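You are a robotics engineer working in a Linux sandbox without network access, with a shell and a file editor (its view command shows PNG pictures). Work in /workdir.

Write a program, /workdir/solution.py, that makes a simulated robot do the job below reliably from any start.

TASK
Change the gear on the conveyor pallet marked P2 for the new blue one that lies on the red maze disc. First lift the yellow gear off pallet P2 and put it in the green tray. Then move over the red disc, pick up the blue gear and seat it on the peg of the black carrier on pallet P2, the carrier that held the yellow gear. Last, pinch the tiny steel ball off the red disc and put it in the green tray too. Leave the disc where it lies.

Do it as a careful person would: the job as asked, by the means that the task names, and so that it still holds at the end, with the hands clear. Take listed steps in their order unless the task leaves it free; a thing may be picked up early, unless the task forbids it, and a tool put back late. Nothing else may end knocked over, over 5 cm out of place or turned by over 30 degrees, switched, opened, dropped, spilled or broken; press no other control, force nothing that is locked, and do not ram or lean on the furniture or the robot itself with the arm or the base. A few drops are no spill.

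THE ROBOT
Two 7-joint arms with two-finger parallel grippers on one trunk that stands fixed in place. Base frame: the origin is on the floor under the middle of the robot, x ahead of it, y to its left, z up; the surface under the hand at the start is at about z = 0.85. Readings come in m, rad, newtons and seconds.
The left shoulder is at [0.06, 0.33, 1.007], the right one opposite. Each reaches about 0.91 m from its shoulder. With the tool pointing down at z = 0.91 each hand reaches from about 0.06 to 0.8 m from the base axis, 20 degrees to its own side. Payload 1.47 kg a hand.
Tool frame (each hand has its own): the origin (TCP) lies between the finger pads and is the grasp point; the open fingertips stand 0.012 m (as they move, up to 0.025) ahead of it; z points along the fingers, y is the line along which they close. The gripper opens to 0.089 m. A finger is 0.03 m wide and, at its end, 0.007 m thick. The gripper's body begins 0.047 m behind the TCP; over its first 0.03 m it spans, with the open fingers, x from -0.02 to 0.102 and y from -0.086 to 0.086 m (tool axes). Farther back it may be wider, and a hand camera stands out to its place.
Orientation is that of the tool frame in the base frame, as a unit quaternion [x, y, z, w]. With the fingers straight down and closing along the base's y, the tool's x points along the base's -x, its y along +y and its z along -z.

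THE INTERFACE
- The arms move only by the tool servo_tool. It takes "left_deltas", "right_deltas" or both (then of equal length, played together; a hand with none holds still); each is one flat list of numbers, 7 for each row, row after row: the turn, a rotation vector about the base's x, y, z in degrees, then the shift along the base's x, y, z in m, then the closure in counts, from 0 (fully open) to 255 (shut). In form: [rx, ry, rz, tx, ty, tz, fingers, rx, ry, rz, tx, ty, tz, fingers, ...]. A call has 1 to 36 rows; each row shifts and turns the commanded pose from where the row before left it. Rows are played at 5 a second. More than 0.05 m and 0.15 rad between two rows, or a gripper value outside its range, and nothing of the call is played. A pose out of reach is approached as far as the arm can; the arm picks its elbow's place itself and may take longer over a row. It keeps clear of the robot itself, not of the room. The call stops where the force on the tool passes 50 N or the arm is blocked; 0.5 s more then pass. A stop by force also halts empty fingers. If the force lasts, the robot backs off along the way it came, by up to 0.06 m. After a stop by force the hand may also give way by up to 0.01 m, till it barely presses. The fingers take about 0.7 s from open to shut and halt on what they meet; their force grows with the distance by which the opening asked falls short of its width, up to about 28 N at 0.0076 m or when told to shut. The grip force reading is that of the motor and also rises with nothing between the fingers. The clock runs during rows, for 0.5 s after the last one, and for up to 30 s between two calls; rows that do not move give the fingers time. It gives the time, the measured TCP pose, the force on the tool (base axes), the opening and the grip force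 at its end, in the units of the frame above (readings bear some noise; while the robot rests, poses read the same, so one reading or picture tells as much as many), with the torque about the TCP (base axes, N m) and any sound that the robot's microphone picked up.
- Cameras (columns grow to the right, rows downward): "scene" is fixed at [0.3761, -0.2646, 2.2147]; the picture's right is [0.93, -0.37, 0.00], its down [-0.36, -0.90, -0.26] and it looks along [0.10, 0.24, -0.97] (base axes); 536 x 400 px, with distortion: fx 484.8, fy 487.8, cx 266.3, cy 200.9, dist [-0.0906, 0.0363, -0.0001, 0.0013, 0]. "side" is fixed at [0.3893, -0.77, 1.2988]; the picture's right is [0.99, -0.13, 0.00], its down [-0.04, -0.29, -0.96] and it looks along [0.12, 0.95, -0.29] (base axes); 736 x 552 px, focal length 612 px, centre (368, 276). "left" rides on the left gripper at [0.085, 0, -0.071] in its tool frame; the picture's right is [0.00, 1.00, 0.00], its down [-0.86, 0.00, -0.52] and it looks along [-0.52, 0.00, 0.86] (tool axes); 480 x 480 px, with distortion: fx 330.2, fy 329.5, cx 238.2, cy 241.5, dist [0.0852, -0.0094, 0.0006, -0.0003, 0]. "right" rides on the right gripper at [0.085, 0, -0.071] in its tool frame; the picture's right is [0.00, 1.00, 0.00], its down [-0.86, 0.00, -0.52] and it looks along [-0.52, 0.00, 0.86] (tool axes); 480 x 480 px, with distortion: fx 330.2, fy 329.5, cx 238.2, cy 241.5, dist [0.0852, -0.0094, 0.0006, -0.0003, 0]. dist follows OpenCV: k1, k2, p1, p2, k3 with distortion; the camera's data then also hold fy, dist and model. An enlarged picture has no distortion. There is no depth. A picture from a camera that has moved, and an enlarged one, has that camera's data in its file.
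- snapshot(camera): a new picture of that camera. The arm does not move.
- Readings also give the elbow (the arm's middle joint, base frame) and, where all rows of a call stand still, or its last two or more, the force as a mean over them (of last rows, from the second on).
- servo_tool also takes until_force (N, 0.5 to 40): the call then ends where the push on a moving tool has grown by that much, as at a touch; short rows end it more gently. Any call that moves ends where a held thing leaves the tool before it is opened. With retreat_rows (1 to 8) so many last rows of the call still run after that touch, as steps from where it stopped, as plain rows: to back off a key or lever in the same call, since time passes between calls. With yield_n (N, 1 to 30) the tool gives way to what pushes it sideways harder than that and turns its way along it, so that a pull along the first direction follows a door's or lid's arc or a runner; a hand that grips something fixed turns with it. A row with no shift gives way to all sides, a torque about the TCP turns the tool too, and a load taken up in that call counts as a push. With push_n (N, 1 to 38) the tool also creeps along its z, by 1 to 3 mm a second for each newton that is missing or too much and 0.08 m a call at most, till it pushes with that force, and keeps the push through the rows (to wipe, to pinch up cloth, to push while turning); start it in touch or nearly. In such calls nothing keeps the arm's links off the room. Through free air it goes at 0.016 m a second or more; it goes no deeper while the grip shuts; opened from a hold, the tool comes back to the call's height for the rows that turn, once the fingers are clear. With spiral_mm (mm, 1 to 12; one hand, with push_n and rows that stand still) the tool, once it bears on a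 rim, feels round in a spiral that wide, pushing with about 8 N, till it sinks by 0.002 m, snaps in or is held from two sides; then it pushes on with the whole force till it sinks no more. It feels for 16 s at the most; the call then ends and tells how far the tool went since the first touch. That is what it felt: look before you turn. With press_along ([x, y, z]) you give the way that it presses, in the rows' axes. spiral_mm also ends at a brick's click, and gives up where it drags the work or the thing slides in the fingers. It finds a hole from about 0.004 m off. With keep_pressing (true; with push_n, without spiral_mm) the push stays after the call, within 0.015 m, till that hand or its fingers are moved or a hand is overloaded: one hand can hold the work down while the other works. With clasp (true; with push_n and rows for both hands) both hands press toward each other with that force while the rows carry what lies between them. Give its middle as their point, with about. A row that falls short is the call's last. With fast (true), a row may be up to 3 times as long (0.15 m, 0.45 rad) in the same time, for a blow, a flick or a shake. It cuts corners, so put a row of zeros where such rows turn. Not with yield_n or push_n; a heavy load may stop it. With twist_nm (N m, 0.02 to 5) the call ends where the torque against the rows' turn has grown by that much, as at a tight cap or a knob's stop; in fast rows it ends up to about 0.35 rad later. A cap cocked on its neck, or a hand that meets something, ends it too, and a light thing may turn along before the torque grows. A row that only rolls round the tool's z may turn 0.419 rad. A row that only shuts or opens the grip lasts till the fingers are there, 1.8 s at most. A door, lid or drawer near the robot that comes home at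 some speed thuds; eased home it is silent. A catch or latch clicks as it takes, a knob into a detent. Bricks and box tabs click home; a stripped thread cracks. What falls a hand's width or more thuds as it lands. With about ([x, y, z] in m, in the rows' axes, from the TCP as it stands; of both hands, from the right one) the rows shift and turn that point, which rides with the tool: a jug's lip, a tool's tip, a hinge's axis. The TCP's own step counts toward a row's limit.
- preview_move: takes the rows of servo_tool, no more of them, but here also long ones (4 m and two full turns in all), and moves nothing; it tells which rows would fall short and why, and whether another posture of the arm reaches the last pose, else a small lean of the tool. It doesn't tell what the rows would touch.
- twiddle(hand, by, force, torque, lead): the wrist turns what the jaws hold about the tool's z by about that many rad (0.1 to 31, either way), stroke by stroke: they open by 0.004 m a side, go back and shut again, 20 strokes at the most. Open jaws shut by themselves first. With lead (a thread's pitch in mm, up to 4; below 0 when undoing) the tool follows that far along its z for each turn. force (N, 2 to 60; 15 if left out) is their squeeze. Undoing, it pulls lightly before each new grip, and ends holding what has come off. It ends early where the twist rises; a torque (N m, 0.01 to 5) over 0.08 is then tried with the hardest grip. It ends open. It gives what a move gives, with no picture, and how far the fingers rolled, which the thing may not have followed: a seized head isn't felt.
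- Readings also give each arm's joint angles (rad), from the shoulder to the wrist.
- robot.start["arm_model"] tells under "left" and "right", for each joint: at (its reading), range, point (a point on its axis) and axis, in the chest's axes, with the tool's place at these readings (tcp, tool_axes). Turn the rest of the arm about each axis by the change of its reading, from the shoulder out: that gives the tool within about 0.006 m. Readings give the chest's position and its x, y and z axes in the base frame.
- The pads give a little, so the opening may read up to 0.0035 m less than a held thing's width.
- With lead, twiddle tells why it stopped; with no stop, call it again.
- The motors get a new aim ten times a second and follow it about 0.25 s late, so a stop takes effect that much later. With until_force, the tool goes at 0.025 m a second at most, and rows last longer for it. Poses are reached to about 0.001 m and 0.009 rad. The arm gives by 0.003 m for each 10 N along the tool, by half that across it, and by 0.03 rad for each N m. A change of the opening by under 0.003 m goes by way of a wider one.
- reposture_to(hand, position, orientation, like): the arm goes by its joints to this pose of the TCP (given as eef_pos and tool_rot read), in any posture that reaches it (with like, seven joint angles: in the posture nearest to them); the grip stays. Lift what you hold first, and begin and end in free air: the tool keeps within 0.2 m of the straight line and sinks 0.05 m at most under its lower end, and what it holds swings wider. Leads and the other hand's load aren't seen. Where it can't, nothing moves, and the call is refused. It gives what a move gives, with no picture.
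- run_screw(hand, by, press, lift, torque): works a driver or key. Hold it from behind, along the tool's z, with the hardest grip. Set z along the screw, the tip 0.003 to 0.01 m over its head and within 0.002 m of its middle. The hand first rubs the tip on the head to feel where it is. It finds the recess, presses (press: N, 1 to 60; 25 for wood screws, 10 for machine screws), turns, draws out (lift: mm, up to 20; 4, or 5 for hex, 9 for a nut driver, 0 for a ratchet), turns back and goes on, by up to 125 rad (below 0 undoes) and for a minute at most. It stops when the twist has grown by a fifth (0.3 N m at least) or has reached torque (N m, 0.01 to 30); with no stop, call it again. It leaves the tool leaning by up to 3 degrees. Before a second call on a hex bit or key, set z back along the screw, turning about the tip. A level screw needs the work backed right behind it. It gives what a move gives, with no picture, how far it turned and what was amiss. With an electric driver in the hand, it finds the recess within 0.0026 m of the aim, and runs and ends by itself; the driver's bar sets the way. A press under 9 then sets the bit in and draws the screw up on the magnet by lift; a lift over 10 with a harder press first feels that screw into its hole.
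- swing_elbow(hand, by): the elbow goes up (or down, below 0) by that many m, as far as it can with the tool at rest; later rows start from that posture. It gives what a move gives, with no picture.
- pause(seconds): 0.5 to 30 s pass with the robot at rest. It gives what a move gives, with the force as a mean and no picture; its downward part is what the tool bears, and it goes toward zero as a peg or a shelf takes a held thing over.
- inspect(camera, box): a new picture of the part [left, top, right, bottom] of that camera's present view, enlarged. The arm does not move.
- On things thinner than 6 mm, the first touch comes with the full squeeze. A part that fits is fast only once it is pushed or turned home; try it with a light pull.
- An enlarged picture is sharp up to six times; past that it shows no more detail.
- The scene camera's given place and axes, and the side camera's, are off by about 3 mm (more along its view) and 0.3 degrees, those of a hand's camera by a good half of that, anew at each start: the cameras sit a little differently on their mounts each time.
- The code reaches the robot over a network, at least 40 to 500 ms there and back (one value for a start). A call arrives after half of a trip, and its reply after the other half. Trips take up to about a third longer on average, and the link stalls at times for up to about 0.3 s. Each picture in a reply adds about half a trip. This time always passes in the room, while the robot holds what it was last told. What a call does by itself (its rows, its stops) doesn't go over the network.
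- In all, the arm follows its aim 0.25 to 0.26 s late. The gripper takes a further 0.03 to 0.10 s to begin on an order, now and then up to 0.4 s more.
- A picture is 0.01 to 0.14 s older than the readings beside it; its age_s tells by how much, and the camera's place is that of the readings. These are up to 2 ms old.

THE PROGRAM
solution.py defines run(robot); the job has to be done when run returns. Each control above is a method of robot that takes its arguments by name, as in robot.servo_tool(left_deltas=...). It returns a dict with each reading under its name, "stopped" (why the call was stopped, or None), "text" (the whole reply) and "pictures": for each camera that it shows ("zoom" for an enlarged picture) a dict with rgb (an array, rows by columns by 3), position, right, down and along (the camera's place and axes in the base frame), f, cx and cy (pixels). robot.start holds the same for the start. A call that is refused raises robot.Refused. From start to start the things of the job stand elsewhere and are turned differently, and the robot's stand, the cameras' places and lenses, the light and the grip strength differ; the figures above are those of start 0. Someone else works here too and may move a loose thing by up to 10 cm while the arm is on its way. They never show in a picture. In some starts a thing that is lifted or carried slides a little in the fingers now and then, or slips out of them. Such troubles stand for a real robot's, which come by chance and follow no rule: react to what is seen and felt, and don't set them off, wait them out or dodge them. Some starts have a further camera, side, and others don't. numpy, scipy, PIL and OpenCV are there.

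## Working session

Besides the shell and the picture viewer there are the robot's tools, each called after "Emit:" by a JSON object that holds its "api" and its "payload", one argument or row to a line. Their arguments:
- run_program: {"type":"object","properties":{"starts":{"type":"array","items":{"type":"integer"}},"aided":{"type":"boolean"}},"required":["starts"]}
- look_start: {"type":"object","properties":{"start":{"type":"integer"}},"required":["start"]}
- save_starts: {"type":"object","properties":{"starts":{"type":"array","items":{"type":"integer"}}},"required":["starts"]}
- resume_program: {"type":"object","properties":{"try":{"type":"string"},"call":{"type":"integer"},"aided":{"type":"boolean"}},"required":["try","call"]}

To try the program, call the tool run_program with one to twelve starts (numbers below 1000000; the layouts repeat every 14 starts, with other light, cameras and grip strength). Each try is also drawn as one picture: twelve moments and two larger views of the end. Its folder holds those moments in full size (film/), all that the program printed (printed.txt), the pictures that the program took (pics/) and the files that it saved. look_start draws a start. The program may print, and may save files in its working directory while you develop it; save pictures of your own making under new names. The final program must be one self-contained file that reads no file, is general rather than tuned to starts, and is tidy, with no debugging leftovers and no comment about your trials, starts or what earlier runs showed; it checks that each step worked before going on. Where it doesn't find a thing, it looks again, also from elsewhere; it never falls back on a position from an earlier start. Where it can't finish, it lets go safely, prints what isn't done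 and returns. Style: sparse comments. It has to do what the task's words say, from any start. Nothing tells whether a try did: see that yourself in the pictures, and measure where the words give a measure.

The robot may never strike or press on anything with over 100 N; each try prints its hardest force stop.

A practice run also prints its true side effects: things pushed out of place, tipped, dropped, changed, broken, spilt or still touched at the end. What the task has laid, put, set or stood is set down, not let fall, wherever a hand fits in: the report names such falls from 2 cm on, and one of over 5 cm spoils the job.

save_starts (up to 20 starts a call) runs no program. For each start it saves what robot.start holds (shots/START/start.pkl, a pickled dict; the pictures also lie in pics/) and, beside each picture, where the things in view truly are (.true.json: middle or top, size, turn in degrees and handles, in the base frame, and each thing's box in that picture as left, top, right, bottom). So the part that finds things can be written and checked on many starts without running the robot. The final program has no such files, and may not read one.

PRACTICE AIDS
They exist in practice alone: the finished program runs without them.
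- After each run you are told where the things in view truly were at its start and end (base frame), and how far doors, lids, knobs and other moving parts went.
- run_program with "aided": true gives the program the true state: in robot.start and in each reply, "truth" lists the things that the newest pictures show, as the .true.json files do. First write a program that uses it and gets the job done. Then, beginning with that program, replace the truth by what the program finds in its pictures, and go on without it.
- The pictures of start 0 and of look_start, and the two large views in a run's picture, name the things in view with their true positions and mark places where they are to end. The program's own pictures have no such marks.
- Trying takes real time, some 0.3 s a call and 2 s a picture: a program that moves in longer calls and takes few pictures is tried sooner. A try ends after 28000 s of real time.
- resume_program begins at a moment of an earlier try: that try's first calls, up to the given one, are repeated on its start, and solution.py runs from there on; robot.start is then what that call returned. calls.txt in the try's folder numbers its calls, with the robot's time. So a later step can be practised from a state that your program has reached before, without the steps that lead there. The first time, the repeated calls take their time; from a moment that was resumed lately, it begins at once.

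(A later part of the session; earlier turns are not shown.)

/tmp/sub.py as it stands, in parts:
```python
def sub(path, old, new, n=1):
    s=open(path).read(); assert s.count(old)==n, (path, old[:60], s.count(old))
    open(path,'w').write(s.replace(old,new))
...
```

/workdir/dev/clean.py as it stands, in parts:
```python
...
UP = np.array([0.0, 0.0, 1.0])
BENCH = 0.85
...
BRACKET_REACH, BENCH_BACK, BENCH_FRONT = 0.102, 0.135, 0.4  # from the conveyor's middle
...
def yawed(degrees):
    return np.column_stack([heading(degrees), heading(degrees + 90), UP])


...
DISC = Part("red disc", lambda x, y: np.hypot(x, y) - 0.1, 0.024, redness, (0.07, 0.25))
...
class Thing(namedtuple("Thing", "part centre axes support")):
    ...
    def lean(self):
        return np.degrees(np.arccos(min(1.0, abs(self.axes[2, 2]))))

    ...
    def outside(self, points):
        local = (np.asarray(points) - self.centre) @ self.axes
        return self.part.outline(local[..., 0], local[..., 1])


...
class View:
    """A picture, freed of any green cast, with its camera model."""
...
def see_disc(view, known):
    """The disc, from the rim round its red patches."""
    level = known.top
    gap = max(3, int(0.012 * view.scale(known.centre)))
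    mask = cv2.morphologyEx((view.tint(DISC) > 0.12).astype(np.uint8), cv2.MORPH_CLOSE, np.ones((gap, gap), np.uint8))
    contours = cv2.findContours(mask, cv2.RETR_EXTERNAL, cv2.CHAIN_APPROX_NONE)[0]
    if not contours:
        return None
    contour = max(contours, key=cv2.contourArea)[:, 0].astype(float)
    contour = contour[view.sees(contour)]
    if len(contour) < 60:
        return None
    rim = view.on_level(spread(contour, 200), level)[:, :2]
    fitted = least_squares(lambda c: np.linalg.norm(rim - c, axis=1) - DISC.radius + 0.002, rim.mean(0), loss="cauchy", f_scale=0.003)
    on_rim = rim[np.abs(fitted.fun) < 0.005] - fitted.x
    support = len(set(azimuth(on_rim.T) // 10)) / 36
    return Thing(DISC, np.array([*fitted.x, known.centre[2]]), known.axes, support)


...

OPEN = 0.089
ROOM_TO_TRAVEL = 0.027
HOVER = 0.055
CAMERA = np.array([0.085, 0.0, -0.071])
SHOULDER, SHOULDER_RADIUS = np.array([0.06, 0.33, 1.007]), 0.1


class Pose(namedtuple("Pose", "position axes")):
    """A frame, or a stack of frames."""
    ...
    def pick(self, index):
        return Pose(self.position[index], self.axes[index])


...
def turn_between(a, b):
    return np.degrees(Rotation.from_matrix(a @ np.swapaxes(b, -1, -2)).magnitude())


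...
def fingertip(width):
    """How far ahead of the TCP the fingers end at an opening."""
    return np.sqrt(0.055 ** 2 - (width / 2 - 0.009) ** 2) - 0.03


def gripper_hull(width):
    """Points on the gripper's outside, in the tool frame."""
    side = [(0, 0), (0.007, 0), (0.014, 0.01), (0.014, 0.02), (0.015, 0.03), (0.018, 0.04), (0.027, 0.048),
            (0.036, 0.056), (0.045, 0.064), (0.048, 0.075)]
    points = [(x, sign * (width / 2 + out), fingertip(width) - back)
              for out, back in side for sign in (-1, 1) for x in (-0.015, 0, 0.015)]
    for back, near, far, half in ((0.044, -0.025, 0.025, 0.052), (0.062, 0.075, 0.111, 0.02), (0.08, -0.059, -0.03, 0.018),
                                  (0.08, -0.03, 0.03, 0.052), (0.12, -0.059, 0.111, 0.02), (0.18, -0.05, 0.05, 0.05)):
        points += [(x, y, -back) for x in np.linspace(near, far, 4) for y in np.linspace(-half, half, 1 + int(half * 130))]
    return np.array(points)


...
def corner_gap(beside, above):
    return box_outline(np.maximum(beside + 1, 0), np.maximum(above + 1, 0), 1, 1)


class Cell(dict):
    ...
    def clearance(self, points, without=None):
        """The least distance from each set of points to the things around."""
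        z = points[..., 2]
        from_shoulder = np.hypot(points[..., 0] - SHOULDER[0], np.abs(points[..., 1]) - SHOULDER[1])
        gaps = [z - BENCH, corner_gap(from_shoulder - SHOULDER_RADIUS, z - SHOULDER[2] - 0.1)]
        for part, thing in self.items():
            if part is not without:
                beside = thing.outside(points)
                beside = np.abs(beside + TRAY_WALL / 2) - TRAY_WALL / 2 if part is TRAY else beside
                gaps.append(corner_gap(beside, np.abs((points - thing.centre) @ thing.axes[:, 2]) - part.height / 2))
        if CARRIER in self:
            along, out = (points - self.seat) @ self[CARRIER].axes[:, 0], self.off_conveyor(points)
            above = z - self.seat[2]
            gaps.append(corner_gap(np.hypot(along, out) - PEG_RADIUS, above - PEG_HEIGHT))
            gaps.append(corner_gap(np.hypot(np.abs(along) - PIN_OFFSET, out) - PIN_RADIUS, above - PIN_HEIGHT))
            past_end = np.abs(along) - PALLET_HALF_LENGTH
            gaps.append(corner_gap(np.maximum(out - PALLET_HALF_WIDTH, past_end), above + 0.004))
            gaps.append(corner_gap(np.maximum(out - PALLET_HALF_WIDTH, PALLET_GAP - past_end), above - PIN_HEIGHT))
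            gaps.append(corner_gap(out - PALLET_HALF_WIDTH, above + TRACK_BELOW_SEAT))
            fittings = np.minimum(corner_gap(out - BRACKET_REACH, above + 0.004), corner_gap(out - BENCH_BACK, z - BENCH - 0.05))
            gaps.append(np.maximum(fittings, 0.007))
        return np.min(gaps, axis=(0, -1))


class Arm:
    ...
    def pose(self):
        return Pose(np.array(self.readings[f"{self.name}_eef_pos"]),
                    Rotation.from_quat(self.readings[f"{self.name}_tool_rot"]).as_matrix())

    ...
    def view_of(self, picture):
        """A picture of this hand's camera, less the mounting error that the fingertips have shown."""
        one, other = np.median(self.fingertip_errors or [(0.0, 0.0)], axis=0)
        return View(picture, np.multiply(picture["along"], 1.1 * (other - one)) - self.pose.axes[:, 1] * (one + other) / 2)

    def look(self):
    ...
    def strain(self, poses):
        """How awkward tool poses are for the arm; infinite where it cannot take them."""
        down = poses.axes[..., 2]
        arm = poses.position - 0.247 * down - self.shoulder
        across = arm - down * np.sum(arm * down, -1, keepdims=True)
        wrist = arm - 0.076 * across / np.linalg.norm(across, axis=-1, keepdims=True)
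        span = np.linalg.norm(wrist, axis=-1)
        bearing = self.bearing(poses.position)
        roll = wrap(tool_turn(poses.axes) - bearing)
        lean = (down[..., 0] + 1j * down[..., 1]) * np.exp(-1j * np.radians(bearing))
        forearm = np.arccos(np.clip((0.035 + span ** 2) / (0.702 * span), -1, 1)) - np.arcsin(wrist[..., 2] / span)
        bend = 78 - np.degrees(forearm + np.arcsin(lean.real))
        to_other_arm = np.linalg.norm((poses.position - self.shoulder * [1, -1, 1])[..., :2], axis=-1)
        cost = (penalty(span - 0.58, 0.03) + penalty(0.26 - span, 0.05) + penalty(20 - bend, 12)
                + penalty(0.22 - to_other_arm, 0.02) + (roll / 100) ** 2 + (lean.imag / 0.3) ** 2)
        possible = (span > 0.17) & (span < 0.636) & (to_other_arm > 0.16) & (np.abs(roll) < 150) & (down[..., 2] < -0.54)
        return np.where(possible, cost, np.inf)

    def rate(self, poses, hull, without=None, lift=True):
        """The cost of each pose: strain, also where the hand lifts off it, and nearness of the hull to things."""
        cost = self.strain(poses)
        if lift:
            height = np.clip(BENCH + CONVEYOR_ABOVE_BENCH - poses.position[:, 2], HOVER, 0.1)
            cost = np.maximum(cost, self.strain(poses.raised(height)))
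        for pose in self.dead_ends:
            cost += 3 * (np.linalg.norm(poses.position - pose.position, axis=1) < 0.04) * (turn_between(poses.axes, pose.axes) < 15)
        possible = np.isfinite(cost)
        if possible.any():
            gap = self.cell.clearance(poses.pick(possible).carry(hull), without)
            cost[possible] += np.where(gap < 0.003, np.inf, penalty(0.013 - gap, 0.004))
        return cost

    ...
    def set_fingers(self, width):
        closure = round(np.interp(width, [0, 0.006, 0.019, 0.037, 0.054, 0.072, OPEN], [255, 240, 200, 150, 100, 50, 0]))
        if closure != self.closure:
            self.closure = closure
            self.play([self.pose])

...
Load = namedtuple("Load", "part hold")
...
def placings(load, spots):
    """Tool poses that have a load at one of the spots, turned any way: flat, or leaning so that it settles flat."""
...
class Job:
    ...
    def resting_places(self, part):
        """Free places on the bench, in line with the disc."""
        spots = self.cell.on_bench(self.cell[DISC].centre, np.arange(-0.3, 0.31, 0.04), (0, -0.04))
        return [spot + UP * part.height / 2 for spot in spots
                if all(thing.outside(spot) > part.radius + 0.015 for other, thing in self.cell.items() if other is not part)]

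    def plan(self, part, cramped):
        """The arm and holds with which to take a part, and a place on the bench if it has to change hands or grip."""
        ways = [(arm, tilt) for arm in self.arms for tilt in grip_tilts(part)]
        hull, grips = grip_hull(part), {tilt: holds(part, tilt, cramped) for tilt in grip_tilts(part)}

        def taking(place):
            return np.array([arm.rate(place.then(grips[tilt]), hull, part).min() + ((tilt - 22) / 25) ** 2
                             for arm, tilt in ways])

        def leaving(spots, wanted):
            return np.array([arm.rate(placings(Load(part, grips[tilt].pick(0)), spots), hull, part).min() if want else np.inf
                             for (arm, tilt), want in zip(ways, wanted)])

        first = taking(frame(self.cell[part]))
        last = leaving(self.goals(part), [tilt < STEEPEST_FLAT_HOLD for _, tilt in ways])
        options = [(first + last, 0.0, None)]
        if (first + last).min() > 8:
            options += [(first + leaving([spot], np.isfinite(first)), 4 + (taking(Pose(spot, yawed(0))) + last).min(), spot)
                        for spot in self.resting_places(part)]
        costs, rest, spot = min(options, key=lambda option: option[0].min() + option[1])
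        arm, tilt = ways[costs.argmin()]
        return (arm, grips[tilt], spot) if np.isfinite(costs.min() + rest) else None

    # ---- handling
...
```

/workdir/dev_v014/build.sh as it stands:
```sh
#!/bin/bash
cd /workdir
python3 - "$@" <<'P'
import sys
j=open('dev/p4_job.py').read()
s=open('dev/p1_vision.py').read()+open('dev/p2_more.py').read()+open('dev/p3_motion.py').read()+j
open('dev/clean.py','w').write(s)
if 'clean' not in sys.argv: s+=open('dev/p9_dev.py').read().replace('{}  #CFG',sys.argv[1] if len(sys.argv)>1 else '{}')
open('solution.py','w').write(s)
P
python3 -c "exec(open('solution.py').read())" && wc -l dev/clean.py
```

```bash
cd /workdir; cp dev/clean.py /tmp/clean_before.py; python3 - <<'E'
exec(open('/tmp/sub.py').read())
sub(w,'''    fitted = least_squares(lambda c: np.linalg.norm(rim - c, axis=1) - DISC.radius + 0.002, rim.mean(0), loss="cauchy", f_scale=0.003)
''','''    fitted = least_squares(lambda centre: np.linalg.norm(rim - centre, axis=1) - DISC.radius + 0.002, rim.mean(0),
                           loss="cauchy", f_scale=0.003)
''')
sub(m,'''    side = [(0, 0), (0.007, 0), (0.014, 0.01), (0.014, 0.02), (0.015, 0.03), (0.018, 0.04), (0.027, 0.048),
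            (0.036, 0.056), (0.045, 0.064), (0.048, 0.075)]
    points = [(x, sign * (width / 2 + out), fingertip(width) - back)
              for out, back in side for sign in (-1, 1) for x in (-0.015, 0, 0.015)]
    for back, near, far, half in ((0.044, -0.025, 0.025, 0.052), (0.062, 0.075, 0.111, 0.02), (0.08, -0.059, -0.03, 0.018),
                                  (0.08, -0.03, 0.03, 0.052), (0.12, -0.059, 0.111, 0.02), (0.18, -0.05, 0.05, 0.05)):
        points += [(x, y, -back) for x in np.linspace(near, far, 4) for y in np.linspace(-half, half, 1 + int(half * 130))]
    return np.array(points)
''','''    finger = [(0, 0), (0.007, 0), (0.014, 0.01), (0.014, 0.02), (0.015, 0.03), (0.018, 0.04), (0.027, 0.048),
              (0.036, 0.056), (0.045, 0.064), (0.048, 0.075)]
    body = [(0.044, -0.025, 0.025, 0.052), (0.062, 0.075, 0.111, 0.02), (0.08, -0.059, -0.03, 0.018),
            (0.08, -0.03, 0.03, 0.052), (0.12, -0.059, 0.111, 0.02), (0.18, -0.05, 0.05, 0.05)]
    points = [(x, sign * (width / 2 + out), fingertip(width) - back)
              for out, back in finger for sign in (-1, 1) for x in (-0.015, 0, 0.015)]
    points += [(x, y, -back) for back, near, far, half in body
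               for x in np.linspace(near, far, 4) for y in np.linspace(-half, half, 1 + int(half * 130))]
    return np.array(points)
''')
sub(m,'''            fittings = np.minimum(corner_gap(out - BRACKET_REACH, above + 0.004), corner_gap(out - BENCH_BACK, z - BENCH - 0.05))
''','''            fittings = np.minimum(corner_gap(out - BRACKET_REACH, above + 0.004),
                                  corner_gap(out - BENCH_BACK, z - BENCH - 0.05))
''')
sub(m,'''        return View(picture, np.multiply(picture["along"], 1.1 * (other - one)) - self.pose.axes[:, 1] * (one + other) / 2)
''','''        forward, sideways = 1.1 * (other - one), (one + other) / 2
        return View(picture, forward * np.array(picture["along"]) - sideways * self.pose.axes[:, 1])
''')
sub(m,'''        possible = (span > 0.17) & (span < 0.636) & (to_other_arm > 0.16) & (np.abs(roll) < 150) & (down[..., 2] < -0.54)
        return np.where(possible, cost, np.inf)
''','''        in_reach = (span > 0.17) & (span < 0.636) & (to_other_arm > 0.16)
        return np.where(in_reach & (np.abs(roll) < 150) & (down[..., 2] < -0.54), cost, np.inf)
''')
sub(m,'''            cost += 3 * (np.linalg.norm(poses.position - pose.position, axis=1) < 0.04) * (turn_between(poses.axes, pose.axes) < 15)
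''','''            close = np.linalg.norm(poses.position - pose.position, axis=1) < 0.04
            cost += 3 * (close & (turn_between(poses.axes, pose.axes) < 15))
''')
sub(m,'''        closure = round(np.interp(width, [0, 0.006, 0.019, 0.037, 0.054, 0.072, OPEN], [255, 240, 200, 150, 100, 50, 0]))
''','''        closure = round(np.interp(width, WIDTHS, CLOSURES))
''')
sub(m,'''OPEN = 0.089
''','''OPEN = 0.089
WIDTHS, CLOSURES = (0, 0.006, 0.019, 0.037, 0.054, 0.072, OPEN), (255, 240, 200, 150, 100, 50, 0)
''')
sub(m,'''np.array([0.06, 0.33, 1.007]), 0.1
''','''np.array([0.06, 0.33, 1.007]), 0.1
UPPER_ARM, FOREARM, WRIST_OFFSET, HAND = 0.297, 0.351, 0.076, 0.247
''')
sub(m,'poses.position - 0.247 * down','poses.position - HAND * down')
sub(m,'arm - 0.076 * across','arm - WRIST_OFFSET * across')
sub(m,'''        forearm = np.arccos(np.clip((0.035 + span ** 2) / (0.702 * span), -1, 1)) - np.arcsin(wrist[..., 2] / span)
        bend = 78 - np.degrees(forearm + np.arcsin(lean.real))
''','''        at_wrist = np.arccos(np.clip((FOREARM ** 2 + span ** 2 - UPPER_ARM ** 2) / (2 * FOREARM * span), -1, 1))
        bend = 78 - np.degrees(at_wrist - np.arcsin(wrist[..., 2] / span) + np.arcsin(lean.real))
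''')
sub(j,'''        return [spot + UP * part.height / 2 for spot in spots
                if all(thing.outside(spot) > part.radius + 0.015 for other, thing in self.cell.items() if other is not part)]
''','''        others = [thing for thing in self.cell.values() if thing.part is not part]
        return [spot + UP * part.height / 2 for spot in spots
                if all(thing.outside(spot) > part.radius + 0.015 for thing in others)]
''')
sub(j,'''            return np.array([arm.rate(placings(Load(part, grips[tilt].pick(0)), spots), hull, part).min() if want else np.inf
                             for (arm, tilt), want in zip(ways, wanted)])
''','''            return np.array([arm.rate(placings(Load(part, grips[tilt].pick(0)), spots), hull, part).min()
                             if want else np.inf for (arm, tilt), want in zip(ways, wanted)])
''')
sub(j,'''            options += [(first + leaving([spot], np.isfinite(first)), 4 + (taking(Pose(spot, yawed(0))) + last).min(), spot)
                        for spot in self.resting_places(part)]
''','''            for spot in self.resting_places(part):
                onward = 4 + (taking(Pose(spot, yawed(0))) + last).min()
                options.append((first + leaving([spot], np.isfinite(first)), onward, spot))
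''')
sub(j,'''        costs, rest, spot = min(options, key=lambda option: option[0].min() + option[1])
        arm, tilt = ways[costs.argmin()]
        return (arm, grips[tilt], spot) if np.isfinite(costs.min() + rest) else None
''','''        costs, onward, spot = min(options, key=lambda option: option[0].min() + option[1])
        arm, tilt = ways[costs.argmin()]
        return (arm, grips[tilt], spot) if np.isfinite(costs.min() + onward) else None
''')
E
python3 dev/t_plan.py 0 3 4 6 7 8 9 10 | sed 's/ *[0-9.]*s$//' > /tmp/a.txt; dev/build.sh clean; python3 dev/t_plan.py 0 3 4 6 7 8 9 10 | sed 's/ *[0-9.]*s$//' > /tmp/b.txt; diff /tmp/a.txt /tmp/b.txt && echo same plans; wc -l /tmp/b.txt; awk 'length>120' solution.py | wc -l; grep -n 'truth\|open(\|pickle\|harness' solution.py
```

```text
1347 dev/clean.py
same plans
21 /tmp/b.txt
0
```

```bash
cd /workdir; rm -rf dev_v015; cp -r dev dev_v015; cmp solution.py dev/clean.py && md5sum solution.py; ls runs | sed 's/.*start//' | sort -nu | tail -3
```

```text
b846cc3e8deff3f0ab92bd3f4e6fda79  solution.py
69
70
71
```

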